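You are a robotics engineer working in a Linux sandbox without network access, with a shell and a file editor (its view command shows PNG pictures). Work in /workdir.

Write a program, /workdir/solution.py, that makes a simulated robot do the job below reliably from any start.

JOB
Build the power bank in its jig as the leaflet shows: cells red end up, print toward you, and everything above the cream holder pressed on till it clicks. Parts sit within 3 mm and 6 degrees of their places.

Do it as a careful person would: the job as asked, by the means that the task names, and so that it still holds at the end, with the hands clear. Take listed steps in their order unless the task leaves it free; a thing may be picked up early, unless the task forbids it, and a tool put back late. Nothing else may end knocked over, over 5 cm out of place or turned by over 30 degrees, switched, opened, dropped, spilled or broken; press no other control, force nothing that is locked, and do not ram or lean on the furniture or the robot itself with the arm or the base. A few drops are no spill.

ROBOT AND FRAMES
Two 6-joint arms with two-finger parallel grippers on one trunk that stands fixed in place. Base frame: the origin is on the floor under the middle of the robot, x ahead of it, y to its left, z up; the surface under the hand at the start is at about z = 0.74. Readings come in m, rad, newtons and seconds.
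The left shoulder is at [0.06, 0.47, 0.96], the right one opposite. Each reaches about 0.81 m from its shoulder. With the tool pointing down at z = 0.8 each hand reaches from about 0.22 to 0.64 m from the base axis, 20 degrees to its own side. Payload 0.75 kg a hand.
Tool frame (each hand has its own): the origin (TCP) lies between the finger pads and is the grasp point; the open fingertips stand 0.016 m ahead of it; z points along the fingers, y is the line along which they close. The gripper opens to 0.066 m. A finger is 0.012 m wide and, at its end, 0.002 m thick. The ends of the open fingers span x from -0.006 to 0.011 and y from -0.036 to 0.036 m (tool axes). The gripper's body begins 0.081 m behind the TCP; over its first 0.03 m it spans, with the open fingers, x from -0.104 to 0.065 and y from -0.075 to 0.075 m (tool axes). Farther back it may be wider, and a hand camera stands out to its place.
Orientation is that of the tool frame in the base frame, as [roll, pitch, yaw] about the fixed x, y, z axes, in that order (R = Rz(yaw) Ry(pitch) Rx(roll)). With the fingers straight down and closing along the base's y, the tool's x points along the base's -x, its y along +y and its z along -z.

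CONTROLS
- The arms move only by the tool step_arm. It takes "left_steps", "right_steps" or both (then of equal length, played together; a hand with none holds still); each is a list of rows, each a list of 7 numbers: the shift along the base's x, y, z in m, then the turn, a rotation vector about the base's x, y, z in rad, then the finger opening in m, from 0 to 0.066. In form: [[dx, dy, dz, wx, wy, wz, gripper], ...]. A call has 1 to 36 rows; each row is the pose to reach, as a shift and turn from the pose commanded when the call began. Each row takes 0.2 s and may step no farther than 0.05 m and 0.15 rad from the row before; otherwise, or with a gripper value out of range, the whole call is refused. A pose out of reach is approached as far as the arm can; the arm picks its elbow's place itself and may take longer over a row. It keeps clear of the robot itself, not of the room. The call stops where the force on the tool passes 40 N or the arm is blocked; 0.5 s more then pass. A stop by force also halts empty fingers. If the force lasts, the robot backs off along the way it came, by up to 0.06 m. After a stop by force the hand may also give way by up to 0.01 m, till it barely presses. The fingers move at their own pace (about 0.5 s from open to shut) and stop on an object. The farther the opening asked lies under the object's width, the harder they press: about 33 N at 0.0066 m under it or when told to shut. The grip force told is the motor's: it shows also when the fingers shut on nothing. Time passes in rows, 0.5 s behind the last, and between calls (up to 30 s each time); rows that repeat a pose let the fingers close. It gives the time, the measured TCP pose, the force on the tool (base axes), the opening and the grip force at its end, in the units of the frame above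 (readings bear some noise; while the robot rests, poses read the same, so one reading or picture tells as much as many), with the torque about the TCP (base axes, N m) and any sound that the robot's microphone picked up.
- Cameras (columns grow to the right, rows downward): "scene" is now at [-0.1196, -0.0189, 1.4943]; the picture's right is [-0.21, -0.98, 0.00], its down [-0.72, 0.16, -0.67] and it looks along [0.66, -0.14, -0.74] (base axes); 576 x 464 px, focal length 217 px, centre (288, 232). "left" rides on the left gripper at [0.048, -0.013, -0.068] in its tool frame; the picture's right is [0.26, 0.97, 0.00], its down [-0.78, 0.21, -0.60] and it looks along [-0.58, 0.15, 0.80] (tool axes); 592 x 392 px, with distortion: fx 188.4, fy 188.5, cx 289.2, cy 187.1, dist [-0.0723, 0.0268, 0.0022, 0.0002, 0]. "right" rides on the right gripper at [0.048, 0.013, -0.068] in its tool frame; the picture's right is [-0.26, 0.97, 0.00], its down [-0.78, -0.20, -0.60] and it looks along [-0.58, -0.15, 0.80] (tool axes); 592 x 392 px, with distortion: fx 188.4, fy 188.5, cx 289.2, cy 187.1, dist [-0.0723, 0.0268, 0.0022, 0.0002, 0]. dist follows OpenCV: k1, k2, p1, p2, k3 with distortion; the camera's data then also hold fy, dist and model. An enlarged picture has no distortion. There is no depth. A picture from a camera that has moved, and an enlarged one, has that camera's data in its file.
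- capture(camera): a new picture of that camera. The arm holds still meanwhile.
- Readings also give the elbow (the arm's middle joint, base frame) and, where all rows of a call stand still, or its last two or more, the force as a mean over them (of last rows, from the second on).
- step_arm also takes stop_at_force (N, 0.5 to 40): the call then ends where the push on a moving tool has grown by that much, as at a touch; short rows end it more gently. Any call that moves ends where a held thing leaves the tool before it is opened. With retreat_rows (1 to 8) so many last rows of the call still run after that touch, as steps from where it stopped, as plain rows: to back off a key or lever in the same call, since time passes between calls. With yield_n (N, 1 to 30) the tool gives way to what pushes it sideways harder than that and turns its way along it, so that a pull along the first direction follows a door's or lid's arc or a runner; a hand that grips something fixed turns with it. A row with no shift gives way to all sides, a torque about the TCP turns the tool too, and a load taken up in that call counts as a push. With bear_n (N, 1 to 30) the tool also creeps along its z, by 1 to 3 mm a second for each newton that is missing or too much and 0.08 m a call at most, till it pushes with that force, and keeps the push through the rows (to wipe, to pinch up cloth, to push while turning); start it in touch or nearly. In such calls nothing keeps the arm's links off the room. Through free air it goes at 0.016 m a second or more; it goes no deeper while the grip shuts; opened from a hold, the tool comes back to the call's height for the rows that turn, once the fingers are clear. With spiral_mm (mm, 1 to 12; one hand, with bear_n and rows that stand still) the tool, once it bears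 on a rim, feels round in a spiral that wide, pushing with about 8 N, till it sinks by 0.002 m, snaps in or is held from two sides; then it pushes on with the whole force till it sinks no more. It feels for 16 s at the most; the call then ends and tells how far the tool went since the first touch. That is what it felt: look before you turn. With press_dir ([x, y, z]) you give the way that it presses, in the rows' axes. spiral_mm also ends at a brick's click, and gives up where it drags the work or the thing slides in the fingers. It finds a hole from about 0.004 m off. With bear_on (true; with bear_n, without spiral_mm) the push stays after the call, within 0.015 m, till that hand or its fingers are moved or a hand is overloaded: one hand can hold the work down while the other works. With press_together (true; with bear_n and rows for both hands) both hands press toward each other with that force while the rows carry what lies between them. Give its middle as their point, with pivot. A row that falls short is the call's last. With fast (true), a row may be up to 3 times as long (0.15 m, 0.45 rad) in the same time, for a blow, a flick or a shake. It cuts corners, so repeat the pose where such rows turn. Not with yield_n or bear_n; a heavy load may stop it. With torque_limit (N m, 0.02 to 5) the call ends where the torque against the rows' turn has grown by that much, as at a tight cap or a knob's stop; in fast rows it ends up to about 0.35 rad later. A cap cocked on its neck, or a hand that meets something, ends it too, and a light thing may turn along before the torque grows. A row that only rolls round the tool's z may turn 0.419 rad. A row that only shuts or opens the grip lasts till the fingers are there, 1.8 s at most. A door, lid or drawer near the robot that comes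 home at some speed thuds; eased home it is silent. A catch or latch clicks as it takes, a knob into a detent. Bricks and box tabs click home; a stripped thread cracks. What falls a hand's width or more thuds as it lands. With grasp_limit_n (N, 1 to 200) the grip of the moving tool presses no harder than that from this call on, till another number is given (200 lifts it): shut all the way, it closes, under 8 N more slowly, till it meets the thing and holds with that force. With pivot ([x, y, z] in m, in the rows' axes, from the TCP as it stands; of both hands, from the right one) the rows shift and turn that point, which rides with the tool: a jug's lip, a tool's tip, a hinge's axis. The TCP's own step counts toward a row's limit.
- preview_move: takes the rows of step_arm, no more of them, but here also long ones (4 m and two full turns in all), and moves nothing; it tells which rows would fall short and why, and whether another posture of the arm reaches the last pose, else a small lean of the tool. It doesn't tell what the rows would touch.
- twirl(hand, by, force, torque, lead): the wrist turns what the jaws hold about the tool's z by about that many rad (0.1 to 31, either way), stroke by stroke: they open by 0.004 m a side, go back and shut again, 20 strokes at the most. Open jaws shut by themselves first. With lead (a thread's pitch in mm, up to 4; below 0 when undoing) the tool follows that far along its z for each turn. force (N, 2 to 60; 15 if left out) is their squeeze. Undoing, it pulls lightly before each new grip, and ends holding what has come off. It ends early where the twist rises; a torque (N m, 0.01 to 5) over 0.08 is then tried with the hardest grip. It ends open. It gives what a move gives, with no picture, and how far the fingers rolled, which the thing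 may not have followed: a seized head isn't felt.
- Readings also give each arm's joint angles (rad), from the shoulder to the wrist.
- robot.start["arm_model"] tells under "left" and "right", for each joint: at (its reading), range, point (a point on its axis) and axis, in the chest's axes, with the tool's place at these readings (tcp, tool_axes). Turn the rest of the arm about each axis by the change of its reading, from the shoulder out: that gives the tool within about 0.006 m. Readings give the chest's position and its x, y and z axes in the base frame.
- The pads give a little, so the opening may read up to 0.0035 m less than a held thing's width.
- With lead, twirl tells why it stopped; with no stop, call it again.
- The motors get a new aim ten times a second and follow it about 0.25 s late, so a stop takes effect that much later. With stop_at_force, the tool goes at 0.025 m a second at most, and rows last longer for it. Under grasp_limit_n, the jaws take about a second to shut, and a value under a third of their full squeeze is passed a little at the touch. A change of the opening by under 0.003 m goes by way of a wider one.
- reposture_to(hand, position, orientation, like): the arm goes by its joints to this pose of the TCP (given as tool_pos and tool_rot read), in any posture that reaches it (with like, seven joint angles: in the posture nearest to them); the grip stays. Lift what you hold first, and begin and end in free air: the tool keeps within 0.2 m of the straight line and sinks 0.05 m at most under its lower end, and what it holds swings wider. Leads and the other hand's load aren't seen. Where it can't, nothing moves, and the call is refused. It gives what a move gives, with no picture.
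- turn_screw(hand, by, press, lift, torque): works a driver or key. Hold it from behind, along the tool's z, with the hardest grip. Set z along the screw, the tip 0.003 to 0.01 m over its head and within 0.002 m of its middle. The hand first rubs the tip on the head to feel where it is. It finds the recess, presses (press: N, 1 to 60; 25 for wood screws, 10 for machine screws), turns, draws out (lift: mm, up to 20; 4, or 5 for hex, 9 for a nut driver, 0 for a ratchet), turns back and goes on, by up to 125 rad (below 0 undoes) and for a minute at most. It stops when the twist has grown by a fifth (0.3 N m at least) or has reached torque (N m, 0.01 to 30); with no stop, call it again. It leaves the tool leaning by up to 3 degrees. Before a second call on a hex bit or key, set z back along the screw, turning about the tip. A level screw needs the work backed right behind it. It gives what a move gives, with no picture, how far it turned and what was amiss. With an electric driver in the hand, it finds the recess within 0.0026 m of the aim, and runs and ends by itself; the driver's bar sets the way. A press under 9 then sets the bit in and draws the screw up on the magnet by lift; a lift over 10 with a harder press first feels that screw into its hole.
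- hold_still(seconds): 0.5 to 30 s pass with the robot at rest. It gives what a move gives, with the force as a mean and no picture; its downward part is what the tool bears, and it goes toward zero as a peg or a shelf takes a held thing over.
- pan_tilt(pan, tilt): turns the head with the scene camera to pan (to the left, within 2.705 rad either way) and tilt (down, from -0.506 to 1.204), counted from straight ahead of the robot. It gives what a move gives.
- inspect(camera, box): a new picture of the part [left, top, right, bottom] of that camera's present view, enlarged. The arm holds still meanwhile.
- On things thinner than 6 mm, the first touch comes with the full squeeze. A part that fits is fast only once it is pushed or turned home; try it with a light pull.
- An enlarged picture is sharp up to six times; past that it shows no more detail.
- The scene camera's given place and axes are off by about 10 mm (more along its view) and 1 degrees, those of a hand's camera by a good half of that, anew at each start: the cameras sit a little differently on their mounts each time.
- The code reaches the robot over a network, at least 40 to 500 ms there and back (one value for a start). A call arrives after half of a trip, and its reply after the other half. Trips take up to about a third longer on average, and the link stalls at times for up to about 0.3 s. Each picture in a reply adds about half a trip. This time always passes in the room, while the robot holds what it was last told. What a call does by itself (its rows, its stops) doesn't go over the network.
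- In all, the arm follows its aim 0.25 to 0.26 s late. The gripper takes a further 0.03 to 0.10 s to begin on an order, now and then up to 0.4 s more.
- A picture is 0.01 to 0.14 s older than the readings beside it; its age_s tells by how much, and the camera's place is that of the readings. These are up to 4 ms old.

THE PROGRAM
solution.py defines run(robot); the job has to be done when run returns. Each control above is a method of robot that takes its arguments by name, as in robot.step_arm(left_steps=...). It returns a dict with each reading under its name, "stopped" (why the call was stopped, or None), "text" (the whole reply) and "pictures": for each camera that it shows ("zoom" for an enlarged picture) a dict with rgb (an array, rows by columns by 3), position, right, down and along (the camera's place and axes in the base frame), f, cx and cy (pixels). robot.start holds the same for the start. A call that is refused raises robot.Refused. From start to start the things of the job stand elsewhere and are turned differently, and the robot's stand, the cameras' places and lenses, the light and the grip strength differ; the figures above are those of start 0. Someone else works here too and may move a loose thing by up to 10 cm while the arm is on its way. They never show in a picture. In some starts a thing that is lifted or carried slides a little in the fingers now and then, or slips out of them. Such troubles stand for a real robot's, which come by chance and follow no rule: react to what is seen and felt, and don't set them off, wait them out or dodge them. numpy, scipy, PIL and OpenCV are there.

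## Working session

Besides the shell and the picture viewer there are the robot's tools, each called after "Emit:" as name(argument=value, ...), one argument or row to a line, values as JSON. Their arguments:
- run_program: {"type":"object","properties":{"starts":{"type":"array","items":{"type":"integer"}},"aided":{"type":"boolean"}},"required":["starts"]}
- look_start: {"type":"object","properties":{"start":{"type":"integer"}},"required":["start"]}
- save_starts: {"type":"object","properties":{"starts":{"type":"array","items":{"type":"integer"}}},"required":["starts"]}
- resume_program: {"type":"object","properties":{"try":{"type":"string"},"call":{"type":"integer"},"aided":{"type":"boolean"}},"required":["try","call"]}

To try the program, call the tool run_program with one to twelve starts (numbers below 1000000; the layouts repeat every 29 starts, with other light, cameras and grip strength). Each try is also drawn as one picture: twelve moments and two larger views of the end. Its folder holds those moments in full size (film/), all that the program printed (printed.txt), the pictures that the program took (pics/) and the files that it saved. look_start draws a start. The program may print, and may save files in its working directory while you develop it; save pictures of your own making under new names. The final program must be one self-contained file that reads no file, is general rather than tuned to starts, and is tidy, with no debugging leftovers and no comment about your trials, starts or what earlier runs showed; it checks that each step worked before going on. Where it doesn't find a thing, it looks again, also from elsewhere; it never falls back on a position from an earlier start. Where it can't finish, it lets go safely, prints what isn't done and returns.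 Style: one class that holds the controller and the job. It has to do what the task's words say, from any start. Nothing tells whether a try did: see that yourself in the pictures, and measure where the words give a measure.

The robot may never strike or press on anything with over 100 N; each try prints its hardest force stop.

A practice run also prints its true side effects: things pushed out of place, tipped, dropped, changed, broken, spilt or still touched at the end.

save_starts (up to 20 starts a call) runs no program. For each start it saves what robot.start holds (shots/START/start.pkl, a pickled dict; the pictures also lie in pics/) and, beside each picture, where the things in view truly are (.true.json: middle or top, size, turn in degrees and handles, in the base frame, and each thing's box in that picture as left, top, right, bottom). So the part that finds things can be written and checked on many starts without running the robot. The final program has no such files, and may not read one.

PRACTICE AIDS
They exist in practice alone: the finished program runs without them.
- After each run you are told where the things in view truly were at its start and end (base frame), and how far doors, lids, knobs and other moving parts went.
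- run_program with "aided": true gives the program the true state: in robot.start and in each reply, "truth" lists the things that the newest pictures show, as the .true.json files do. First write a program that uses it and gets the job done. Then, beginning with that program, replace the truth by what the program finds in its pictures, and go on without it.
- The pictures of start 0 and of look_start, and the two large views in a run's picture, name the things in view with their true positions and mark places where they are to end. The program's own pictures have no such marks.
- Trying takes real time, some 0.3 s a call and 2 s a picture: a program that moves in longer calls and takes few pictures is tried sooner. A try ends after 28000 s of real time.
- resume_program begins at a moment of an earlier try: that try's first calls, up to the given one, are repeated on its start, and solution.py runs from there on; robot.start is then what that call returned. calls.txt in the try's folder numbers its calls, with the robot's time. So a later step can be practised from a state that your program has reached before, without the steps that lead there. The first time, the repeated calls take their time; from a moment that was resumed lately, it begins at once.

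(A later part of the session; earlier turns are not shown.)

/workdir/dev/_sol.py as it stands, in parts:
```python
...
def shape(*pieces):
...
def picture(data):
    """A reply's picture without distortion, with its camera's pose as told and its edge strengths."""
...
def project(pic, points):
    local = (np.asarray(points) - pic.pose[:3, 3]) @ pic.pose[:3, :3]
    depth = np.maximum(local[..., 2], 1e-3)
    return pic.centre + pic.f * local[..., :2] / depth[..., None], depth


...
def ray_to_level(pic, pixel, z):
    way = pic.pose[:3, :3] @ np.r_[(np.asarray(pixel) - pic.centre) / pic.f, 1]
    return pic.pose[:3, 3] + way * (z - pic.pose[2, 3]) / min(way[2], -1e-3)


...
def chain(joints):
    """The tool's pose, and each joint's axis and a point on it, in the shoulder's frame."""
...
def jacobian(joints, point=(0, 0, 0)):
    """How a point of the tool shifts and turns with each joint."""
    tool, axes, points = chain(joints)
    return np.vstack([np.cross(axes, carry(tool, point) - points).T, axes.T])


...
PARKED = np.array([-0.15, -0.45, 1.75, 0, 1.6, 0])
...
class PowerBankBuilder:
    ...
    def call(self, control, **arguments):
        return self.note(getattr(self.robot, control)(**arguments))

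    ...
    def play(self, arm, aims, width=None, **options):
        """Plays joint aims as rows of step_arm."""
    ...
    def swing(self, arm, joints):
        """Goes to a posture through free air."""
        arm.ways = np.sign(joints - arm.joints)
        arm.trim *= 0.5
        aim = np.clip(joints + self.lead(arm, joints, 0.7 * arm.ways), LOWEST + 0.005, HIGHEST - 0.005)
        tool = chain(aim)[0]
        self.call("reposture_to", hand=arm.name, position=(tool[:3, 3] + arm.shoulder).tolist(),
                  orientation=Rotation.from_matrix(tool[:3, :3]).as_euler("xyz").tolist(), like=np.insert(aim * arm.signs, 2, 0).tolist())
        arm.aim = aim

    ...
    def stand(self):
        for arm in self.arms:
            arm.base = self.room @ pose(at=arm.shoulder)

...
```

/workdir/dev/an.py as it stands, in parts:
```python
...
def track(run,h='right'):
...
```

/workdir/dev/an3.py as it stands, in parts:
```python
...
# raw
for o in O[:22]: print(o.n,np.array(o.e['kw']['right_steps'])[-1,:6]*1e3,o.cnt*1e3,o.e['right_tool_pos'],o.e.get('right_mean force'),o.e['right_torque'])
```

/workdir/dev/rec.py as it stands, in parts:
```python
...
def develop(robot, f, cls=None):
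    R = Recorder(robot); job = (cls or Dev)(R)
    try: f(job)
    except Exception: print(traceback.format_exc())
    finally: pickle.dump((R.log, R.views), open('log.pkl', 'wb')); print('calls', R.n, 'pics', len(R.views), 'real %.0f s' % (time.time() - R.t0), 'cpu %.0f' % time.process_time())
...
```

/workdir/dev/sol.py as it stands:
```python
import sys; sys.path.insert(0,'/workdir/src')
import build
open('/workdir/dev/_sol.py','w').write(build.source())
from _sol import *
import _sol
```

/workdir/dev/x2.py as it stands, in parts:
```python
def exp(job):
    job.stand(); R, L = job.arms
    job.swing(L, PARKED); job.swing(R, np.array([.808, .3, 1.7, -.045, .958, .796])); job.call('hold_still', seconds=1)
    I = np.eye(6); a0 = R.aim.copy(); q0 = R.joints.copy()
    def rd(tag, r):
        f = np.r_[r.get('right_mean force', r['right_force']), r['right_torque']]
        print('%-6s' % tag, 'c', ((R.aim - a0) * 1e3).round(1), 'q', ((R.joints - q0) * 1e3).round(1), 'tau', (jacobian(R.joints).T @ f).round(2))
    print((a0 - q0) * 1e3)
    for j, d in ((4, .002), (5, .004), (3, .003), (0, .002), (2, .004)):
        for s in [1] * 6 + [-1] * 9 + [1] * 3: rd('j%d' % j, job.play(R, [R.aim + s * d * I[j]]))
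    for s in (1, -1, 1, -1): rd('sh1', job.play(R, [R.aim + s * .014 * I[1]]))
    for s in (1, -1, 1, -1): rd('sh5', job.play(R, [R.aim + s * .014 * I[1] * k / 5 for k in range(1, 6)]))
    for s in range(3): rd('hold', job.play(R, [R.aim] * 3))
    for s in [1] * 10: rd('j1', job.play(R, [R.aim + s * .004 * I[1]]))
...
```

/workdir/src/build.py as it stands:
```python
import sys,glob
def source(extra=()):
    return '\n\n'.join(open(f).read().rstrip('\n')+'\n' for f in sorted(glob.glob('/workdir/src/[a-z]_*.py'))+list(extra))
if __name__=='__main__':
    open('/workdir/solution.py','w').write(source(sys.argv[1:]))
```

```bash
cd /workdir/dev; cat > x3.py <<'E'
def exp(job):
    job.stand(); R, L = job.arms
    job.swing(L, PARKED); job.swing(R, np.array([.808, .3, 1.7, -.045, .958, .796])); job.call('hold_still', seconds=1)
    I = np.eye(6); a0 = R.aim.copy(); q0 = R.joints.copy()
    def rep(aim):
        tool = chain(aim)[0]; R.aim = aim
        return job.call("reposture_to", hand=R.name, position=(tool[:3, 3] + R.shoulder).tolist(), orientation=Rotation.from_matrix(tool[:3, :3]).as_euler("xyz").tolist(), like=np.insert(aim * R.signs, 2, 0).tolist())
    out = open('ramp.txt', 'w')
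    def rd(tag, r):
        f = np.r_[r.get('right_mean force', r['right_force']), r['right_torque']]
        print('%-3s %.1f' % (tag, r['time_s']), 'c', ((R.aim - a0) * 1e3).round(1), 'q', ((R.joints - q0) * 1e3).round(1), 'tau', (jacobian(R.joints).T @ f).round(1)[:3], file=out)
    for j, d in ((4, .002), (5, .004), (3, .003), (0, .002), (2, .004), (1, .005)):
        for s in [1] * 6 + [-1] * 9 + [1] * 3: rd('j%d' % j, rep(R.aim + s * d * I[j]))
    out.close()
def run(robot): develop(robot, exp)
E
cd ../src; python3 build.py ../dev/rec.py ../dev/x3.py
```

```text
(no output)
```

Emit:
run_program(
  starts=[0],
)

```text
start 0: the program ran to its end; ended at 88 s after 111 calls; force stops 0; side effects: none; picture: runs/012_start0/film.png
truly, at the start (base frame, m): teal battery cell middle [0.448, 0.295, 0.78], turned 90.0 degrees; teal battery cell middle [0.448, 0.243, 0.78], turned 130.0 degrees; teal battery cell middle [0.448, 0.191, 0.78], turned 170.0 degrees; teal battery cell middle [0.374, 0.163, 0.772], turned 9.0 degrees; teal battery cell middle [0.546, 0.315, 0.78], turned -15.0 degrees; teal battery cell middle [0.513, 0.243, 0.78], turned -70.0 degrees; teal battery cell middle [0.513, 0.191, 0.78], turned -30.0 degrees; teal battery cell middle [0.513, 0.139, 0.78], turned 10.0 degrees; cream cell holder middle [0.653, 0.305, 0.762], turned 123.0 degrees; red contact rail middle [0.599, 0.088, 0.76], turned -146.0 degrees; red contact rail middle [0.41, 0.046, 0.754], turned 97.0 degrees; green charge board middle [0.5, 0.022, 0.76], turned -90.0 degrees; white charge display middle [0.501, -0.138, 0.756], turned 88.0 degrees; grey case shell middle [0.594, -0.244, 0.792], turned 44.0 degrees; black case lid middle [0.376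, -0.318, 0.755], turned 83.0 degrees; orange button cap middle [0.453, -0.2, 0.755], turned -141.0 degrees
truly, at the end (base frame, m): teal battery cell middle [0.448, 0.295, 0.78], turned 90.0 degrees; teal battery cell middle [0.448, 0.243, 0.78], turned 130.0 degrees; teal battery cell middle [0.448, 0.191, 0.78], turned 170.0 degrees; teal battery cell middle [0.374, 0.163, 0.772], turned 9.0 degrees; teal battery cell middle [0.546, 0.315, 0.78], turned -15.0 degrees; teal battery cell middle [0.513, 0.243, 0.78], turned -70.0 degrees; teal battery cell middle [0.513, 0.191, 0.78], turned -30.0 degrees; teal battery cell middle [0.513, 0.139, 0.78], turned 10.0 degrees; cream cell holder middle [0.653, 0.305, 0.762], turned 123.0 degrees; red contact rail middle [0.599, 0.088, 0.76], turned -146.0 degrees; red contact rail middle [0.41, 0.046, 0.754], turned 97.0 degrees; green charge board middle [0.5, 0.022, 0.76], turned -90.0 degrees; white charge display middle [0.501, -0.138, 0.756], turned 88.0 degrees; grey case shell middle [0.594, -0.244, 0.792], turned 44.0 degrees; black case lid middle [0.376, -0.318, 0.755], turned 83.0 degrees; orange button cap middle [0.453, -0.2, 0.755], turned -141.0 degrees
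calls 111 pics 0 real 99 s cpu 1
```

```bash
cd /workdir; cat runs/012_start0/ramp.txt | sed 's/  */ /g'
```

```text
j4 5.3 c [0. 0. 0. 0. 2. 0.] q [ 0.1 -0.1 0.1 -0.8 0.1 0.1] tau [ 0.5 0.4 -2.1]
j4 6.2 c [0. 0. 0. 0. 4. 0.] q [ 0. -2.8 2.4 -0.9 -0.7 0.1] tau [ 0.1 0.1 -2.4]
j4 6.9 c [0. 0. 0. 0. 6. 0.] q [ 0. -3.3 3. -0.9 -0.8 0.1] tau [ 0.4 -0.1 -2.3]
j4 7.8 c [0. 0. 0. 0. 8. 0.] q [ 0.3 -4. 5.5 -6.9 5.5 0.1] tau [ 0.1 0.1 -0.8]
j4 8.6 c [ 0. 0. 0. 0. 10. 0.] q [ 0.2 -4.7 6.3 -7. 5. 0. ] tau [-0.1 0.4 -1.1]
j4 9.4 c [ 0. 0. 0. 0. 12. 0.] q [ 0.2 -4.9 6.3 -7. 5. 0. ] tau [-0. 0.6 -1.2]
j4 10.2 c [ 0. 0. 0. 0. 10. 0.] q [ 0.2 -5.2 6.6 -7. 4.7 0. ] tau [ 0.3 0.7 -1. ]
j4 10.9 c [0. 0. 0. 0. 8. 0.] q [ 0.2 -5.7 6.9 -6.8 4.9 0. ] tau [ 0.2 -0.2 -1.8]
j4 11.7 c [0. 0. 0. 0. 6. 0.] q [ 0.2 -5.8 6.9 -6.9 5. 0. ] tau [0.1 0.9 0.1]
j4 12.4 c [0. 0. 0. 0. 4. 0.] q [-0. -5.9 6.7 -6.8 4.9 -1.8] tau [ 0.4 0.5 -0.3]
j4 13.2 c [0. 0. 0. 0. 2. 0.] q [-0.5 -5.9 6.3 -3.3 1.6 -0.1] tau [ 0.2 0.2 -1.6]
j4 14.0 c [0. 0. 0. 0. 0. 0.] q [-0.9 -6.1 6.3 -2.6 1.7 -1.9] tau [ 0.4 0.5 -0.6]
j4 14.8 c [ 0. 0. 0. 0. -2. 0.] q [-0.9 -6.3 6.3 -2.6 1.7 -1.9] tau [-0.1 0.9 -0.2]
j4 15.5 c [ 0. 0. 0. 0. -4. 0.] q [-0.5 -6.5 6. -6.6 -7.4 -0.1] tau [-0.4 0.2 -0.8]
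j4 16.3 c [ 0. 0. 0. 0. -6. 0.] q [ -0.5 -6.5 6.2 -7.5 -11.3 0.1] tau [ 0.1 0.4 -1.1]
j4 17.0 c [ 0. 0. 0. 0. -4. 0.] q [ -0.4 -6.9 6.5 -7.5 -11.3 0.1] tau [-0.3 0.1 -1.2]
j4 17.8 c [ 0. 0. 0. 0. -2. 0.] q [-0.7 -7. 6.9 -0.6 -8.9 -3.9] tau [ 0.1 0.3 -1.1]
j4 18.6 c [0. 0. 0. 0. 0. 0.] q [-0.6 -7.1 7. -0.5 -8.8 -3.9] tau [ 0.1 0.6 -1.1]
j5 19.3 c [0. 0. 0. 0. 0. 4.] q [-0.8 -7.4 7.1 -0.6 -8.6 -3.9] tau [ 0.4 0.5 -1. ]
j5 20.1 c [0. 0. 0. 0. 0. 8.] q [-0.5 -7.5 7.3 -2.5 -8.5 -2. ] tau [-0.1 0.4 -1.4]
j5 20.9 c [ 0. 0. 0. 0. 0. 12.] q [-0.7 -7.8 7.4 -2.5 -8.3 -2. ] tau [-0.1 0.4 -1.3]
j5 21.6 c [ 0. 0. 0. 0. 0. 16.] q [-1. -7.4 7.2 -6.7 -8.6 13.9] tau [-0.4 0.3 -1.7]
j5 22.4 c [ 0. 0. 0. 0. 0. 20.] q [-1.1 -7.8 8. -6.9 -9.3 13.9] tau [-0.2 0. -2. ]
j5 23.2 c [ 0. 0. 0. 0. 0. 24.] q [-1.1 -9.2 8.6 -2.7 -3.9 14. ] tau [0.2 0.9 0.2]
j5 23.9 c [ 0. 0. 0. 0. 0. 20.] q [-1.1 -9.4 8.6 -2.7 -3.9 14. ] tau [-0.1 0.9 0.2]
j5 24.7 c [ 0. 0. 0. 0. 0. 16.] q [-1.1 -9.4 8.6 -2.7 -3.9 14. ] tau [-0.1 0.1 -0.6]
j5 25.5 c [ 0. 0. 0. 0. 0. 12.] q [-1.1 -9.6 8.6 -2.7 -3.8 14. ] tau [ 0. 0.8 -0.5]
j5 26.2 c [0. 0. 0. 0. 0. 8.] q [-1. -9.8 8.6 -2.9 -3.8 8.9] tau [-0.2 0.6 -0.8]
j5 27.0 c [0. 0. 0. 0. 0. 4.] q [-1.1 -9.7 8.1 -2.7 -4.3 2.1] tau [ 0.5 0. -1.3]
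j5 27.7 c [0. 0. 0. 0. 0. 0.] q [-1.2 -9.8 8.3 -2.8 -5.1 2.1] tau [ 0.1 -0.2 -1.2]
j5 28.5 c [ 0. 0. 0. 0. 0. -4.] q [-1.3 -9.9 8.5 -2.8 -6.8 -4.9] tau [ 0.4 0.1 -1. ]
j5 29.3 c [ 0. 0. 0. 0. 0. -8.] q [-1.3 -9.9 8.5 -2.8 -6.8 -4.9] tau [ 0.3 0.5 -1. ]
j5 30.1 c [ 0. 0. 0. 0. 0. -12.] q [ -1.1 -10.3 9.3 -6.7 -3.2 -6.9] tau [-0.5 0.3 -0.2]
j5 30.8 c [ 0. 0. 0. 0. 0. -8.] q [ -1.1 -10.1 8.9 -6.6 -4.6 -8.8] tau [-0.1 0.5 -0.6]
j5 31.6 c [ 0. 0. 0. 0. 0. -4.] q [ -1.3 -10. 8.8 -6.6 -4.7 -8.8] tau [-0.2 -0.2 -1. ]
j5 32.4 c [0. 0. 0. 0. 0. 0.] q [ -1.4 -10.8 9.5 -2.7 -3.7 -8.9] tau [0.4 0.9 0. ]
j3 33.1 c [0. 0. 0. 3. 0. 0.] q [ -1.1 -10.5 8.9 -2.9 -2.2 -7.1] tau [-0.1 0.2 -0. ]
j3 33.9 c [0. 0. 0. 6. 0. 0.] q [ -1.2 -10.7 8.9 -2.8 -2.2 -7.1] tau [0.3 0.9 0.3]
j3 34.6 c [0. 0. 0. 9. 0. 0.] q [ -1.2 -10.9 8.9 -2.6 -2.1 -6.9] tau [0.3 0.9 0.3]
j3 35.4 c [ 0. 0. 0. 12. 0. 0.] q [ -1.4 -10.4 8.5 6.3 -7.5 -6.9] tau [ 0.2 -0.1 -1.7]
j3 36.2 c [ 0. 0. 0. 15. 0. 0.] q [ -1.4 -10.6 8.5 6.3 -7.4 -6.9] tau [-0.2 0.2 -1.5]
j3 37.0 c [ 0. 0. 0. 18. 0. 0.] q [ -1.3 -10.5 8.4 11.1 -7.4 -7. ] tau [ 0.1 -0.2 -1.2]
j3 37.7 c [ 0. 0. 0. 15. 0. 0.] q [ -1.3 -10.7 8.6 11.2 -7.1 -7. ] tau [-0.1 0.2 -0.6]
j3 38.5 c [ 0. 0. 0. 12. 0. 0.] q [ -1.3 -10.8 8.2 11.2 -5.5 -7. ] tau [-0.1 0.6 0.1]
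j3 39.3 c [0. 0. 0. 9. 0. 0.] q [ -1.6 -11.2 8.1 6.1 1.6 -7.1] tau [0.3 1. 1.1]
j3 40.0 c [0. 0. 0. 6. 0. 0.] q [ -1.6 -11.2 7.8 6.1 1.4 -7.1] tau [0.4 1.2 1.5]
j3 40.8 c [0. 0. 0. 3. 0. 0.] q [ -1.5 -11.3 8.1 -2.8 -4.3 -6.9] tau [-0.5 0.1 -0.9]
j3 41.6 c [0. 0. 0. 0. 0. 0.] q [ -1.8 -11.1 7.9 -2.9 -4.5 -7. ] tau [-0.1 0.3 -0.8]
j3 42.3 c [ 0. 0. 0. -3. 0. 0.] q [ -1.8 -11.3 8.2 -3. -7.3 -7. ] tau [-0.2 0.4 -0.9]
j3 43.1 c [ 0. 0. 0. -6. 0. 0.] q [ -2.1 -11.5 8.2 -8.1 -4.3 -7. ] tau [-0.1 0.3 -0.3]
j3 43.9 c [ 0. 0. 0. -9. 0. 0.] q [ -2.2 -11.6 8.4 -8.2 -4.1 -7.1] tau [ 0.2 -0.1 0. ]
j3 44.6 c [ 0. 0. 0. -6. 0. 0.] q [ -2.2 -11.8 8.3 -8.2 -4.1 -7.1] tau [-0.1 0.3 0.3]
j3 45.4 c [ 0. 0. 0. -3. 0. 0.] q [ -1.9 -11.9 8.6 -10. -3.8 -7. ] tau [-0.2 0.1 0.2]
j3 46.1 c [0. 0. 0. 0. 0. 0.] q [ -1.8 -11.7 8. -7. -2.4 -7. ] tau [0. 0.5 0.6]
j0 46.9 c [2. 0. 0. 0. 0. 0.] q [ -2.3 -11.4 7.1 -5.1 -1.7 -5.1] tau [-0.1 0.1 -0.3]
j0 47.7 c [4. 0. 0. 0. 0. 0.] q [ -2. -12.3 8.7 -7. -7.3 -5. ] tau [-0.1 0.2 -1. ]
j0 48.5 c [6. 0. 0. 0. 0. 0.] q [ 0.9 -12.5 9. -7.6 -7.1 -2. ] tau [-0.1 0.2 -0.6]
j0 49.2 c [8. 0. 0. 0. 0. 0.] q [ 2. -12.5 9. -7.9 -7. -1.9] tau [-0.2 0.4 -0.5]
j0 50.0 c [10. 0. 0. 0. 0. 0.] q [ 1.6 -12.4 8.7 -1.1 -7.2 -4.1] tau [ 0.1 0.6 -0.4]
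j0 50.8 c [12. 0. 0. 0. 0. 0.] q [ 3.9 -12.1 8.6 -1. -7.4 -3.9] tau [-0.6 0.3 -0.5]
j0 51.5 c [10. 0. 0. 0. 0. 0.] q [ 4. -12.4 8.7 -0.9 -7.2 -4.8] tau [0.4 0.3 0.1]
j0 52.3 c [8. 0. 0. 0. 0. 0.] q [ 4.3 -12.4 8.7 -0.9 -7.2 -5.1] tau [-0. -0. -1.1]
j0 53.1 c [6. 0. 0. 0. 0. 0.] q [ 4.4 -12.4 8.8 -7. -4.2 -7.1] tau [-0.1 0.4 0.1]
j0 53.8 c [4. 0. 0. 0. 0. 0.] q [ 4.5 -12.7 8.9 -7.8 -4. -7. ] tau [-0. 0.7 0.5]
j0 54.6 c [2. 0. 0. 0. 0. 0.] q [ 4.3 -12.7 8.8 -2.8 -4.1 -6.9] tau [0.6 0.3 0.2]
j0 55.4 c [0. 0. 0. 0. 0. 0.] q [ 1.4 -12.8 9. -2.4 -4. -6.8] tau [0.1 0.4 0.6]
j0 56.1 c [-2. 0. 0. 0. 0. 0.] q [ 1.4 -13. 8.9 -2.4 -3.9 -6.8] tau [0.4 0.3 0.4]
j0 56.9 c [-4. 0. 0. 0. 0. 0.] q [ -0.9 -13.1 8.5 -2.6 -7. -6.9] tau [-0.4 0.2 -0.7]
j0 57.7 c [-6. 0. 0. 0. 0. 0.] q [ -1.7 -12.9 8.2 -2.5 -7.5 -6.8] tau [ 0.4 -0.2 -1.4]
j0 58.4 c [-4. 0. 0. 0. 0. 0.] q [ -1.9 -13. 8.3 -2.6 -7.4 -6.8] tau [ 0. -0. -1.1]
j0 59.2 c [-2. 0. 0. 0. 0. 0.] q [ -1.9 -13. 8.3 -2.6 -7.4 -6.8] tau [ 0. 0. -0.9]
j0 60.0 c [0. 0. 0. 0. 0. 0.] q [ -2.2 -13. 8.4 -3. -7.2 -5.1] tau [-0.1 0.2 -0.8]
j2 60.7 c [0. 0. 4. 0. 0. 0.] q [ -3. -13.1 9.1 -3.1 -3.7 -5.1] tau [ 0.2 -0.5 -1.4]
j2 61.7 c [0. 0. 8. 0. 0. 0.] q [ -2.9 -13.2 10.4 -3.2 -5.3 -5.1] tau [ 0.2 -0.1 -0.7]
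j2 62.5 c [ 0. 0. 12. 0. 0. 0.] q [ -2.6 -13.8 15.7 -3.1 -6.8 -5. ] tau [ 0.1 -0.7 -2. ]
j2 63.2 c [ 0. 0. 16. 0. 0. 0.] q [ -2.7 -13.1 20.5 -3. -7.2 -5. ] tau [-0.3 -0.2 -1.2]
j2 64.0 c [ 0. 0. 20. 0. 0. 0.] q [ -2.9 -13.7 24.8 -3.2 -9.2 -5.2] tau [-0.2 -0.3 -1.8]
j2 64.8 c [ 0. 0. 24. 0. 0. 0.] q [ -2.5 -13.8 28.5 -3. -8.6 -5.1] tau [ 0.2 -0.1 -1.5]
j2 65.5 c [ 0. 0. 20. 0. 0. 0.] q [ -2.4 -13.3 28. -2.9 -4. -5. ] tau [0.2 0.1 0.4]
j2 66.3 c [ 0. 0. 16. 0. 0. 0.] q [ -2.6 -13.1 27.4 -3. -2.6 -5.1] tau [0.4 1. 1. ]
j2 67.0 c [ 0. 0. 12. 0. 0. 0.] q [ -2.8 -14. 25.2 -3. 0.3 -5.1] tau [0.2 1.1 2.1]
j2 67.8 c [0. 0. 8. 0. 0. 0.] q [ -2.8 -13.4 23.8 -1. -1.6 -5. ] tau [0.1 0.9 1.9]
j2 68.6 c [0. 0. 4. 0. 0. 0.] q [ -3. -13.4 17.2 -1.1 1.3 -5.1] tau [-0.2 0.8 1.7]
j2 69.3 c [0. 0. 0. 0. 0. 0.] q [ -2.8 -13.6 14.5 -5.1 -8. -5.2] tau [-0.5 0.2 0.1]
j2 70.1 c [ 0. 0. -4. 0. 0. 0.] q [ -2.8 -14.1 10.2 -5.1 -0.4 -5.2] tau [0.2 0.9 1.8]
j2 70.9 c [ 0. 0. -8. 0. 0. 0.] q [ -2.7 -14.3 6.6 -3. 0. -5.1] tau [-0. 1.2 2.2]
j2 71.6 c [ 0. 0. -12. 0. 0. 0.] q [ -2.5 -14.1 -1.5 -3. 3.6 -4.9] tau [0.4 1.1 2.2]
j2 72.4 c [ 0. 0. -8. 0. 0. 0.] q [ -3. -13.7 -2.1 -3.1 -0.1 -5. ] tau [ 0.1 -0.3 -0.6]
j2 73.1 c [ 0. 0. -4. 0. 0. 0.] q [ -2.8 -13.8 1.6 -2.9 -5.3 -5. ] tau [ 0.3 -0.2 -1.7]
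j2 73.9 c [0. 0. 0. 0. 0. 0.] q [ -2.6 -13.6 3.7 -2.8 -7.3 -5. ] tau [ 0.1 -0.3 -1.3]
j1 74.7 c [0. 5. 0. 0. 0. 0.] q [ -3. -13.8 3.6 -5.2 -0.2 -5. ] tau [-0.2 0.1 0.6]
j1 75.5 c [ 0. 10. 0. 0. 0. 0.] q [ -2.9 -13.5 4.1 -5.1 -5.1 -5.1] tau [-0. -1.2 -0.9]
j1 76.2 c [ 0. 15. 0. 0. 0. 0.] q [-2.6 -8.8 4.8 -3. -7. -5.1] tau [ 0. -0.7 -0.1]
j1 77.0 c [ 0. 20. 0. 0. 0. 0.] q [ -3.1 -9.4 8.7 -1.2 -10.9 -5. ] tau [ 0.4 -1.3 -1.3]
j1 77.8 c [ 0. 25. 0. 0. 0. 0.] q [-2.9 0.9 8.2 -0.9 -2.3 -6.8] tau [-0.5 -0.5 0.7]
j1 78.5 c [ 0. 30. 0. 0. 0. 0.] q [-2.8 6.7 8. -4.8 -4.4 -6.8] tau [-0.4 -0.7 1. ]
j1 79.3 c [ 0. 25. 0. 0. 0. 0.] q [-2.8 6.7 8.3 -4.7 -4.1 -6.8] tau [-0. 0. 0.6]
j1 80.1 c [ 0. 20. 0. 0. 0. 0.] q [-3. 6.3 8.6 -5.1 -8.9 -5. ] tau [-0. -0.2 -1.1]
j1 80.9 c [ 0. 15. 0. 0. 0. 0.] q [-2.9 6.5 8.2 -5.3 -5.2 -5.2] tau [ 0.2 0.7 -0.3]
j1 81.7 c [ 0. 10. 0. 0. 0. 0.] q [-2.9 6.2 8.7 -3.1 -3.7 -5.1] tau [-0.2 0.6 -0.9]
j1 82.4 c [0. 5. 0. 0. 0. 0.] q [-2.6 5.8 8.2 -2.9 0.1 -5. ] tau [ 0.4 1.2 -0.1]
j1 83.2 c [0. 0. 0. 0. 0. 0.] q [-2.6 -3.6 8.3 -2.9 -5.4 -5. ] tau [ 0.6 0.5 -1.4]
j1 84.0 c [ 0. -5. 0. 0. 0. 0.] q [-2.3 -4.4 8. -2.7 -0.4 -4.9] tau [-0.1 1.2 -0.1]
j1 84.8 c [ 0. -10. 0. 0. 0. 0.] q [ -2.5 -13. 8. -3. -4.6 -5.1] tau [-0.1 0.3 -1.6]
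j1 85.5 c [ 0. -15. 0. 0. 0. 0.] q [ -2.5 -13.9 8. -2.8 -0.7 -5.1] tau [ 0.1 1. -0.4]
j1 86.3 c [ 0. -10. 0. 0. 0. 0.] q [ -2.5 -14.1 7.8 -2.9 -2.6 -5.1] tau [-0.2 0.8 -0.9]
j1 87.1 c [ 0. -5. 0. 0. 0. 0.] q [ -2. -14.5 7.7 -2.8 -4.5 -5.1] tau [ 0. 0.8 -0.6]
j1 87.8 c [0. 0. 0. 0. 0. 0.] q [ -2.4 -14.7 8.5 -2.8 -11. -4.9] tau [ 0.2 -0.7 -1.7]
```

```bash
cd /workdir/dev; cat > x3.py <<'E'
def exp(job):
    job.stand(); R, L = job.arms
    job.swing(L, PARKED); job.swing(R, np.array([.808, .3, 1.7, -.045, .958, .796])); job.call('hold_still', seconds=1)
    I = np.eye(6); a0 = R.aim.copy(); q0 = R.joints.copy()
    out = open('ramp.txt', 'w'); ref = []
    def rd(tag, r, see=False):
        f = np.r_[r.get('right_mean force', r['right_force']), r['right_torque']]; extra = ''
        if see:
            z = job.call('inspect', camera='right', box=[246, 40, 346, 106])['pictures']['zoom']; p = picture(z); g = p.smooth.mean(2).astype(np.float32)
            if not ref: ref.extend([g, ray_to_level(p, p.size / 2, .75), p.size / 2]); cv2.imwrite('ref.png', p.rgb[..., ::-1])
            s = cv2.phaseCorrelate(ref[0].copy(), g.copy(), cv2.createHanningWindow(g.shape[::-1], cv2.CV_32F))[0]
            extra = ' seen %s told %s' % ((np.array(s) / p.f * 1e3).round(1), ((project(p, ref[1])[0] - ref[2]) / p.f * 1e3).round(1))
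        print('%-3s %.1f' % (tag, r['time_s']), 'q', ((R.joints - q0) * 1e3).round(1), 'tau', (jacobian(R.joints).T @ f).round(1)[:3], extra, file=out)
    for k in range(10): rd('hold', job.call('hold_still', seconds=1.5))
    for k in range(10): rd('zero', job.play(R, [R.aim] * 4))
    for k in range(12): rd('tiny', job.play(R, [R.aim + 2e-5 * I[5]] * 4))
    for k in range(14): rd('j5', job.play(R, [R.aim + 2e-3 * I[5]] * 4))
    for k in range(14): rd('j5-', job.play(R, [R.aim - 2e-3 * I[5]] * 4))
    for k in range(16): rd('j5b', job.play(R, [R.aim + (-1) ** k * 2e-2 * I[5]] * 4), True)
    out.close()
def run(robot): develop(robot, exp)
E
cd ../src; python3 build.py ../dev/rec.py ../dev/x3.py
```

```text
(no output)
```

Emit:
run_program(
  starts=[0],
)

```text
start 0: the program ran to its end; ended at 117 s after 95 calls; force stops 0; side effects: none; picture: runs/013_start0/film.png
truly, at the start (base frame, m): teal battery cell middle [0.448, 0.295, 0.78], turned 90.0 degrees; teal battery cell middle [0.448, 0.243, 0.78], turned 130.0 degrees; teal battery cell middle [0.448, 0.191, 0.78], turned 170.0 degrees; teal battery cell middle [0.374, 0.163, 0.772], turned 9.0 degrees; teal battery cell middle [0.546, 0.315, 0.78], turned -15.0 degrees; teal battery cell middle [0.513, 0.243, 0.78], turned -70.0 degrees; teal battery cell middle [0.513, 0.191, 0.78], turned -30.0 degrees; teal battery cell middle [0.513, 0.139, 0.78], turned 10.0 degrees; cream cell holder middle [0.653, 0.305, 0.762], turned 123.0 degrees; red contact rail middle [0.599, 0.088, 0.76], turned -146.0 degrees; red contact rail middle [0.41, 0.046, 0.754], turned 97.0 degrees; green charge board middle [0.5, 0.022, 0.76], turned -90.0 degrees; white charge display middle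 [0.501, -0.138, 0.756], turned 88.0 degrees; grey case shell middle [0.594, -0.244, 0.792], turned 44.0 degrees; black case lid middle [0.376, -0.318, 0.755], turned 83.0 degrees; orange button cap middle [0.453, -0.2, 0.755], turned -141.0 degrees
truly, at the end (base frame, m): teal battery cell middle [0.448, 0.295, 0.78], turned 90.0 degrees; teal battery cell middle [0.448, 0.243, 0.78], turned 130.0 degrees; teal battery cell middle [0.448, 0.191, 0.78], turned 170.0 degrees; teal battery cell middle [0.374, 0.163, 0.772], turned 9.0 degrees; teal battery cell middle [0.546, 0.315, 0.78], turned -15.0 degrees; teal battery cell middle [0.513, 0.243, 0.78], turned -70.0 degrees; teal battery cell middle [0.513, 0.191, 0.78], turned -30.0 degrees; teal battery cell middle [0.513, 0.139, 0.78], turned 10.0 degrees; cream cell holder middle [0.653, 0.305, 0.762], turned 123.0 degrees; red contact rail middle [0.599, 0.088, 0.76], turned -146.0 degrees; red contact rail middle [0.41, 0.046, 0.754], turned 97.0 degrees; green charge board middle [0.5, 0.022, 0.76], turned -90.0 degrees; white charge display middle [0.501, -0.138, 0.756], turned 88.0 degrees; grey case shell middle [0.594, -0.244, 0.792], turned 44.0 degrees; black case lid middle [0.376, -0.318, 0.755], turned 83.0 degrees; orange button cap middle [0.453, -0.2, 0.755], turned -141.0 degrees
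calls 95 pics 0 real 127 s cpu 1
```

```bash
cd /workdir; cat runs/013_start0/ramp.txt | sed 's/  */ /g'
```

```text
hold 6.6 q [-0.4 -0.5 0.4 0.5 0.4 -0.1] tau [ 0.3 0.2 -2.1] 
hold 8.7 q [-0.4 -1.4 0.7 0.5 0.3 -0.1] tau [ 0.2 0.1 -2. ] 
hold 10.7 q [-0.5 -2.5 1.7 0.4 0. -0.1] tau [ 0.2 0.2 -1.7] 
hold 12.8 q [-0.7 -2.7 1.8 0.4 0.2 -0.1] tau [ 0.2 0.3 -1.6] 
hold 14.8 q [-0.8 -3.2 2.1 0.3 0.2 -0.1] tau [ 0.2 0.2 -1.4] 
hold 16.9 q [-0.9 -3.5 2.3 0.2 0.3 -0.1] tau [ 0.3 0.2 -1.4] 
hold 18.9 q [-1.1 -4.5 3.2 0. -0. -0.2] tau [ 0.2 0.3 -1.1] 
hold 21.0 q [-1.3 -4.8 3.3 0.2 0.1 -1.9] tau [ 0.2 0.3 -1.1] 
hold 23.1 q [-1.6 -5.3 3.7 0.1 -0.2 -1.9] tau [ 0.2 0.2 -1. ] 
hold 25.1 q [-2. -5.8 3.7 0.6 0. -2. ] tau [ 0.3 0.4 -0.9] 
zero 26.5 q [-2. -5.8 3.7 0.6 0. -2. ] tau [ 0.1 0.2 -0.9] 
zero 27.9 q [-2.1 -6.1 3.8 0.5 0.2 -2. ] tau [ 0.2 0.4 -0.7] 
zero 29.2 q [-2.4 -6.7 4.1 0.4 0.6 -2. ] tau [ 0.2 0.3 -0.8] 
zero 30.6 q [-2.4 -7.2 4.4 0.4 0.3 -2. ] tau [ 0.2 0.4 -0.6] 
zero 31.9 q [-2.7 -7.4 4.4 0.5 0.4 -1.9] tau [ 0.1 0.2 -0.7] 
zero 33.3 q [-2.7 -8. 5. 0.5 -0.3 -1.9] tau [ 0.1 0.4 -0.6] 
zero 34.7 q [-2.7 -8. 5. 0.5 -0.3 -1.9] tau [ 0.1 0.4 -0.5] 
zero 36.0 q [-2.7 -8.2 5. 0.4 -0.2 -1.8] tau [ 0.2 0.2 -0.6] 
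zero 37.4 q [-2.8 -8.5 5.1 0.3 -0. -1.8] tau [ 0.1 0.3 -0.6] 
zero 38.8 q [-2.5 -8. 4.8 0.6 -0.5 -1.8] tau [ 0.1 0.2 -0.5] 
tiny 40.1 q [-2.6 -7.9 4.6 0.5 -0.7 -1.8] tau [ 0.1 0.1 -0.6] 
tiny 41.5 q [-2.6 -8.5 5. 0.5 -0.9 -1.8] tau [ 0.2 0.2 -0.5] 
tiny 42.9 q [-2.7 -8.7 5.1 0.5 -0.8 -1.8] tau [ 0.2 0.3 -0.4] 
tiny 44.2 q [-2.7 -8.9 5.1 0.5 -0.7 -1.8] tau [ 0.1 0.3 -0.4] 
tiny 45.6 q [-2.7 -8.9 5.1 0.5 -0.7 -1.8] tau [ 0.1 0.2 -0.4] 
tiny 46.9 q [-2.7 -9.1 5.1 0.5 -0.6 -1.8] tau [-0. 0.4 -0.3] 
tiny 48.3 q [-2.8 -9. 4.9 0.4 -0.7 -1.9] tau [ 0.1 0.2 -0.4] 
tiny 49.7 q [-2.9 -9.6 5.6 0.6 -2. -3.7] tau [ 0.1 0.2 -0.3] 
tiny 51.0 q [ -3.2 -10. 5.6 0.5 -1.8 -3.7] tau [ 0. 0.2 -0.3] 
tiny 52.4 q [ -3.2 -10. 5.6 0.5 -1.8 -3.7] tau [ 0.2 0.3 -0.3] 
tiny 53.7 q [ -3.3 -10.3 5.7 0.4 -1.6 -3.7] tau [ 0.1 0.2 -0.3] 
tiny 55.1 q [ -3.3 -10.3 5.7 0.4 -1.6 -3.7] tau [ 0. 0.2 -0.3] 
j5 56.5 q [ -3.3 -10.6 5.8 0.4 -1.7 -3.7] tau [ 0.2 0.2 -0.3] 
j5 57.8 q [ -3.3 -10.6 5.8 0.4 -1.7 -3.7] tau [ 0.1 0.1 -0.4] 
j5 59.2 q [ -3.4 -10.7 5.7 0.3 -1.9 -3.7] tau [ 0.2 0.2 -0.2] 
j5 60.6 q [ -3.4 -10.6 4.9 0.4 -0.4 -3.7] tau [0.1 0.6 1.1] 
j5 61.9 q [ -3.2 -10.7 5.3 -1.8 -4.2 2.1] tau [-0.1 0.1 -0.7] 
j5 63.3 q [ -3.2 -10.7 5.3 -1.8 -4.2 2.1] tau [ 0.1 -0.1 -1.2] 
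j5 64.7 q [ -3.4 -10.9 5. -1.9 6.7 5. ] tau [-0. 0.6 1.3] 
j5 66.0 q [ -3.4 -10.8 4.1 -1.9 7.2 5. ] tau [-0.1 0.6 1.2] 
j5 67.4 q [ -3.4 -11. 3.8 -1.9 7.1 5. ] tau [-0. 0.5 1.1] 
j5 68.8 q [ -3.2 -10.9 3.5 -4.8 3. 14. ] tau [-0.3 0.6 1.1] 
j5 70.1 q [ -3.2 -11.3 4. -4.9 1.5 15.8] tau [-0.1 -0.1 -0.3] 
j5 71.5 q [ -3.4 -11.3 3.9 -1.9 1.5 17. ] tau [-0. 0.1 -0.3] 
j5 72.9 q [ -3.7 -10.7 3.6 -1.9 -0.1 17.1] tau [ 0.1 -0. -0.1] 
j5 74.2 q [ -3.6 -10.6 3.4 -1.8 -0.2 17.1] tau [ 0.2 0.1 -0.1] 
j5- 75.6 q [ -3.7 -10.9 3.6 -1.9 -0. 17.1] tau [ 0.1 0. -0.2] 
j5- 77.0 q [ -3.7 -10.9 3.6 -1.9 -0. 17.1] tau [ 0.2 0.1 -0.1] 
j5- 78.3 q [ -3.7 -10.9 3.6 -1.9 -0. 17.1] tau [ 0.1 0.2 -0.1] 
j5- 79.7 q [ -3.8 -10.9 3.6 -1.6 -0. 17.1] tau [ 0.1 0. -0.1] 
j5- 81.1 q [ -3.8 -10.7 3.3 -1.6 -0.3 17.1] tau [-0.2 0.1 -0.2] 
j5- 82.4 q [ -4. -10.8 3.4 -1.7 -0.2 17.1] tau [-0.1 -0.2 -0.6] 
j5- 83.8 q [ -4.1 -11. 3.4 -4.8 -0.1 17. ] tau [-0. -0. -0.3] 
j5- 85.2 q [ -3.8 -11.1 3.6 -5. 0.1 17.1] tau [ 0. -0. -0.3] 
j5- 86.6 q [ -3.8 -11.1 3.6 -5. 0.1 17.1] tau [-0.1 0. -0.2] 
j5- 87.9 q [ -3.8 -11.1 3.6 -5. 0.1 17.1] tau [ 0. -0.1 -0.3] 
j5- 89.3 q [ -3.8 -11.1 3.6 -5. 0.1 17.1] tau [-0.3 0.3 0.3] 
j5- 90.7 q [ -3.1 -11.7 3.8 -1.6 5.4 2.1] tau [0. 0.4 1.2] 
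j5- 92.0 q [ -3.1 -11.7 3.5 -1.6 5.2 2.1] tau [0.2 0.5 1.1] 
j5- 93.4 q [ -3.1 -11.7 3.2 -1.6 5.1 2.1] tau [-0.1 0.4 1.2] 
j5b 94.8 q [ -3.1 -11.8 3.1 2.3 4.3 2.1] tau [0.2 0.2 0.3] seen [0. 0.] told [ 0. -0.]
j5b 96.3 q [ -2.9 -11.7 2.5 -1.4 5.8 0.1] tau [-0.1 0.4 0.6] seen [ 3.9 -5.6] told [ 3.6 -5.2]
j5b 97.8 q [ -3.1 -12. 3. 0.5 2.4 10.3] tau [0.1 0.2 0. ] seen [-3.6 -5. ] told [-2.6 -6.4]
j5b 99.2 q [ -3.2 -11.4 2.5 -1.8 1.8 0.1] tau [ 0.1 0. -0.3] seen [ 1.2 -10.7] told [ 2.2 -11.5]
j5b 100.7 q [ -3.3 -11.3 2.3 2.1 1.7 10.1] tau [ 0.1 -0.1 -0.7] seen [-4.5 -4.1] told [-3.5 -4. ]
j5b 102.2 q [ -2.8 -11.3 2.4 -3.4 1.7 10.1] tau [-0. 0.2 -0.2] seen [ -0.9 -10.7] told [ -0.2 -11. ]
j5b 103.7 q [ -3.1 -11.8 2.9 2.2 1.4 10.1] tau [0.2 0.1 0.2] seen [-5.1 -3. ] told [-4. -4.9]
j5b 105.2 q [ -3.1 -11.9 2.7 -1.8 1.4 0.1] tau [ 0. 0.1 -0.2] seen [ 0.1 -9.9] told [-0.1 -8.3]
j5b 106.7 q [ -3.3 -11.6 2.4 0.3 3.1 9.2] tau [ 0. 0. -0.2] seen [-1.1 -5.8] told [-0.1 -5.9]
j5b 108.2 q [ -3.2 -11.8 2.4 -3.7 3.1 9.2] tau [-0.1 0.1 -0.2] seen [ 2.2 -12.3] told [ 1.8 -11.8]
j5b 109.7 q [ -3.3 -12.5 3.7 0.2 1.1 9.2] tau [ 0.1 -0. -0.6] seen [-1.6 -6. ] told [ 0.1 -6.9]
j5b 111.1 q [ -3.2 -12.5 3.8 -3.7 1.1 9.2] tau [-0.2 -0. -0.2] seen [ 1.8 -12.4] told [ 2.3 -12.5]
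j5b 112.6 q [ -3.1 -12.1 3.3 -1.7 -2.4 10.1] tau [-0. -0.4 -1.5] seen [ -7.6 -11.4] told [ -6. -10.4]
j5b 114.1 q [ -3.3 -12.3 3.8 -1.8 -4. 0. ] tau [ 0.1 -0.5 -1.4] seen [ -5.7 -14.1] told [ -4.3 -11.7]
j5b 115.6 q [ -3. -12.7 4.5 -1.6 0.5 12.1] tau [-0. -0.1 -0.1] seen [-1.9 -8.4] told [-0.3 -8.7]
j5b 117.0 q [ -3. -12.6 4.4 -3.7 0.5 2. ] tau [-0. -0. -0.3] seen [ 2. -12.6] told [ 3. -12.6]
```

```bash
cd /workdir/dev; export OMP_NUM_THREADS=1; python3 - <<'E'
from an import *
O=[o for o in track('010_start0') if o.n>46]
last=None
for o in O:
    if o.call=='reposture_to': print('---',o.n,(o.q*1e3).round())
    if o.rows is None: last=o; continue
    if o.n<85 or 100<o.n<125: print(o.n,len(o.rows),'dc',((o.c-last.c)*1e3).round().astype(int),'dq',((o.q-last.q)*1e3).round().astype(int),'c-q',((o.c-o.q)*1e3).round().astype(int),o.tau[:3].round(1))
    last=o
E
```

```text
--- 47 [  815.   921.   860.  -759.   873. -2005.]
48 6 dc [-18  81 -44 -16 -35  25] dq [-10  84 -48 -21 -35  15] c-q [ -6 -17  -6  -7  -9   8] [-1.3  0.1  2.2]
49 2 dc [-2  0 10  8 -1  2] dq [ -2   0  12   0 -11  11] c-q [ -6 -17  -9   1   1  -1] [ 0.9 -1.2 -1.5]
50 2 dc [ -1 -26   0  -8   2  -6] dq [ 0  0  0 -2  4 -4] c-q [ -7 -43  -8  -5   0  -3] [0.9 2.3 0.8]
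51 2 dc [ 0 -3 -3  7  1 -1] dq [-1  0 -9  9 12 -7] c-q [ -6 -46  -2  -7 -10   4] [-0.3  2.2  1.4]
52 4 dc [ -1  28  14 -11 -13  15] dq [ -2  -1  20 -15 -20  20] c-q [ -5 -17  -8  -2  -3  -2] [ 0.2 -0.5 -0.1]
53 2 dc [10  1  1 -1 -1  1] dq [ 0  1  2  0 -5  0] c-q [  4 -17  -9  -3   1   0] [ 0.4 -1.5 -1.8]
54 2 dc [  1 -26  -1   1  -2  -1] dq [ 0 -3  5 -5 -6  1] c-q [  5 -40 -16   3   4  -3] [ 0.8  1.1 -1.3]
55 2 dc [ 1 22 -1  3  1  0] dq [ 0 -1  1  2 -3  0] c-q [  6 -17 -18   3   9  -3] [ 0.4 -0.8 -0.8]
56 3 dc [  1  10 -20   9  14  -9] dq [  1   6 -26  19  26 -17] c-q [  6 -13 -12  -7  -3   5] [-1.5  0.2  2.3]
57 2 dc [ 0  6  6 -1 -1 -4] dq [ 2  8  0 -4 -1  0] c-q [  4 -15  -6  -4  -3   1] [-1.3 -1.3  0.6]
58 2 dc [-10 -25   1  -2  -3   3] dq [ -2  -2  11 -10 -13   7] c-q [ -4 -39 -16   3   7  -3] [ 1.5  1.  -1.7]
59 2 dc [ 0 -3  2 -3 -4  2] dq [0 0 0 0 3 0] c-q [ -4 -42 -14   0   0  -1] [ 1.2  1.8 -0.1]
60 5 dc [  0  37   0  -9 -11  19] dq [-1  6  0 -4 -7 12] c-q [ -4 -11 -14  -5  -4   6] [-0.8 -0.1  1.4]
61 2 dc [ 0  7 -1 -1 -3  2] dq [ 0  4 -1 -5 -7  9] c-q [ -4  -8 -15  -1   0  -1] [-0.5 -0.8  0.2]
62 2 dc [9 2 6 0 1 2] dq [1 4 0 2 3 3] c-q [  5 -10  -9  -3  -2  -2] [-1.   0.2  0.8]
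63 2 dc [  0 -30   0   0   1  -4] dq [ 0  0  0  5  5 -7] c-q [  4 -40  -8  -8  -6   1] [-0.   1.8  0.6]
64 6 dc [  1 -27 -12  20  23 -27] dq [  1 -27  -8  14  17 -21] c-q [  5 -41 -13  -2   0  -5] [ 1.1  1.3 -1. ]
65 2 dc [ 0 -1  6 -5  2 -3] dq [ 0 -1  4 -9 -3 -1] c-q [  6 -40 -10   1   4  -8] [ 1.3  0.8 -2. ]
66 2 dc [ 1  0  0  0  2 -1] dq [0 0 2 0 0 0] c-q [  6 -39 -12   2   7  -9] [ 1.8  1.  -2. ]
67 2 dc [ 0  0 -1  4  2 -1] dq [ 1  0  1  2 -1  0] c-q [  6 -39 -13   4  10 -11] [ 1.2  0.2 -2.3]
69 8 dc [ 12 -94  10  44  74 -60] dq [ 12 -89  10  49  83 -62] c-q [  5 -42 -15   1   0  -9] [0.  2.4 0.6]
--- 70 [ 710.  886.  982. -370.  404.  401.]
71 6 dc [-13 103 -54  -8 -37   2] dq [-12  78 -52   3 -26   0] c-q [ -5 -16  -8  -8 -11  10] [-0.9 -0.2  2. ]
72 2 dc [-1  0  6  1  0 -1] dq [ -1   1   5 -12 -11  13] c-q [ -6 -17  -7   5   0  -4] [ 0.1 -1.7 -1.8]
73 2 dc [  0 -25   3  -2   4  -1] dq [ -2  -1   2  14   5 -14] c-q [ -4 -41  -6 -11  -2   8] [ 1.1  0.9 -1.7]
74 2 dc [ 8  0  0  8  2 -5] dq [ 0 -2  7 -9 -1 17] c-q [  4 -39 -13   6   2 -14] [ 0.5  2.2 -0.4]
75 3 dc [  0  27   7 -10 -20   0] dq [  0   1   1 -12 -12  -9] c-q [  4 -12  -6   8  -6  -5] [-0.7 -1.8 -1. ]
76 2 dc [ 0  6  1 -4  9  8] dq [ 0  4  2  9  7 -5] c-q [  4 -11  -7  -5  -4   8] [ 0.2 -2.2 -1.5]
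77 2 dc [-9  2 -6  2 -4 -1] dq [-1  3  3 10 -5 -3] c-q [ -4 -11 -16 -13  -3  11] [ 0.5 -0.5  1.1]
78 2 dc [  0 -28  -4  16   1   0] dq [ 0  0 -1 11  4  5] c-q [ -4 -39 -19  -7  -6   6] [0.5 2.7 1.6]
79 3 dc [  8  28 -12 -12   2   8] dq [  0   5 -23 -11   9   7] c-q [  5 -16  -8  -8 -13   7] [-1.5 -1.   0.7]
80 2 dc [  2   0   9   1   7 -12] dq [  1   1   6 -17  -9   3] c-q [  6 -16  -5  10   3  -8] [-0.1 -1.8 -1.3]
81 2 dc [  1 -22   6 -15 -10  15] dq [ 0  0  0  7  2 -3] c-q [  7 -39   1 -12  -9  10] [ 0.3  0.5 -0.9]
82 2 dc [ 0 -1  4  0  2  0] dq [ 0 -1 11 -9 -6  2] c-q [  7 -40  -6  -3  -1   8] [-0.1  1.2 -1.4]
83 5 dc [  0  37 -10  -3 -10  19] dq [ 2  9 -8 11 -6 12] c-q [  4 -12  -8 -17  -6  14] [ 0.5 -1.5 -1. ]
84 2 dc [-10   7   5   6   0 -24] dq [ -3   7   0   8  -3 -25] c-q [ -3 -12  -3 -19  -3  15] [ 0.6 -2.3 -1.3]
--- 93 [ 826.  370. 1709.  -47. 1044.  813.]
101 2 dc [  9 -24   0   0   3  -4] dq [ 0  0 -1  3 12 -7] c-q [  4 -28 -12   1  -4  -9] [-0.2  1.3  0.7]
102 3 dc [ 0 22 -5 -4 -2 11] dq [ 0  2 -4 -1 -4  0] c-q [  4  -8 -13  -2  -3   2] [-0.4 -0.4  0.5]
103 2 dc [ 0  0  0  0 -2  1] dq [ 0  1 -1  0  0  0] c-q [  5  -9 -12  -2  -5   3] [-0.2  0.2  2. ]
104 2 dc [  0 -19   7  -1  -2   1] dq [ 1  0  0 -4 -3  5] c-q [  4 -27  -4   2  -4  -1] [-0.5  0.2 -1.3]
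105 2 dc [ 0 -1  2  2  4 -8] dq [ 2  0  3  4 -2 -7] c-q [  1 -27  -6  -1   2  -2] [-0.3  0.5 -1.5]
106 6 dc [ -9  35   7   1 -30   5] dq [ -3  14   6   0 -25  -2] c-q [-5 -6 -5  0 -2  5] [ 0.4 -0.8 -0.4]
107 2 dc [0 4 1 0 5 3] dq [-2  7  1  1  8  0] c-q [-3 -9 -5 -1 -6  8] [ 0.3 -0.2  1. ]
108 2 dc [  7 -19  -8   0  -1   3] dq [  0   0  -1  -1 -10   4] c-q [  5 -27 -12   0   3   8] [ 0.1  0.2 -1.7]
109 2 dc [ 2 -2  8 -1 -3  1] dq [ 3 -2  1  0  0  3] c-q [  4 -28  -6   0   1   5] [-0.   0.7 -0.7]
110 6 dc [  2 -32 -20  -1  49   0] dq [  3 -33  -6  -2  43   4] c-q [  3 -27 -20   1   6   1] [-0.4  1.5  0.4]
111 2 dc [-8 -1 -4  0  3 -7] dq [ 0 -1 -6  0  6  0] c-q [ -5 -27 -18   1   3  -6] [0.  1.7 1.3]
112 2 dc [-1 17 -2  0 -2 -3] dq [ 0  0 -1  0 -5  0] c-q [ -6 -10 -19   1   6  -8] [-0.2 -0.   1.5]
113 2 dc [-1  1  0  0 -1 -3] dq [ 0  0 -1  0  0  0] c-q [ -7  -9 -18   2   5 -11] [0.  0.4 2. ]
115 8 dc [  25 -115  -27   -2  131   28] dq [ 14 -94 -28   2 133  10] c-q [  5 -31 -16  -1   3   8] [0.3 1.5 0.7]
116 1 dc [0 0 0 0 0 0] dq [ 5 -1 -5 -5  7  6] c-q [  1 -30 -11   4  -4   1] [-0.3  1.6  1. ]
--- 117 [1099.  527. 1912. -904.  605. 1782.]
118 5 dc [  1  66  -2 -68 -35  84] dq [  1  68   7 -89 -41 110] c-q [ 4 -9 -4  3  1 -5] [-0.4 -1.6 -0.6]
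119 2 dc [  0   0 -10  -3  -3  -5] dq [ 0  1 -4  3  0 -9] c-q [  4 -10 -10  -4  -1  -1] [-0.3  0.   1.8]
120 2 dc [  0 -20   6   2  -2   0] dq [ 1  0  0 -1 -3  0] c-q [  3 -30  -4  -1   0  -1] [0.4 1.6 0. ]
121 2 dc [-9 -1  1  3  5  2] dq [ 0  0  0 10  5 -5] c-q [ -5 -31  -2  -8  -1   6] [0.7 1.7 0.2]
122 2 dc [-1  0 -7  6 -2  0] dq [ 0 -1  0  5 -2 -2] c-q [ -6 -30  -9  -7  -1   8] [0.3 1.6 0.4]
123 2 dc [-1  0  0 -2 -1  0] dq [ 0  0 -1  0  0  0] c-q [ -6 -30  -9 -10  -2   8] [0.5 1.3 0.2]
124 9 dc [  0  40   0 -34 -13  34] dq [ -1   9  -1 -35 -13  37] c-q [-6  1 -8 -8 -3  5] [ 0.3 -2.9  1.2]
```

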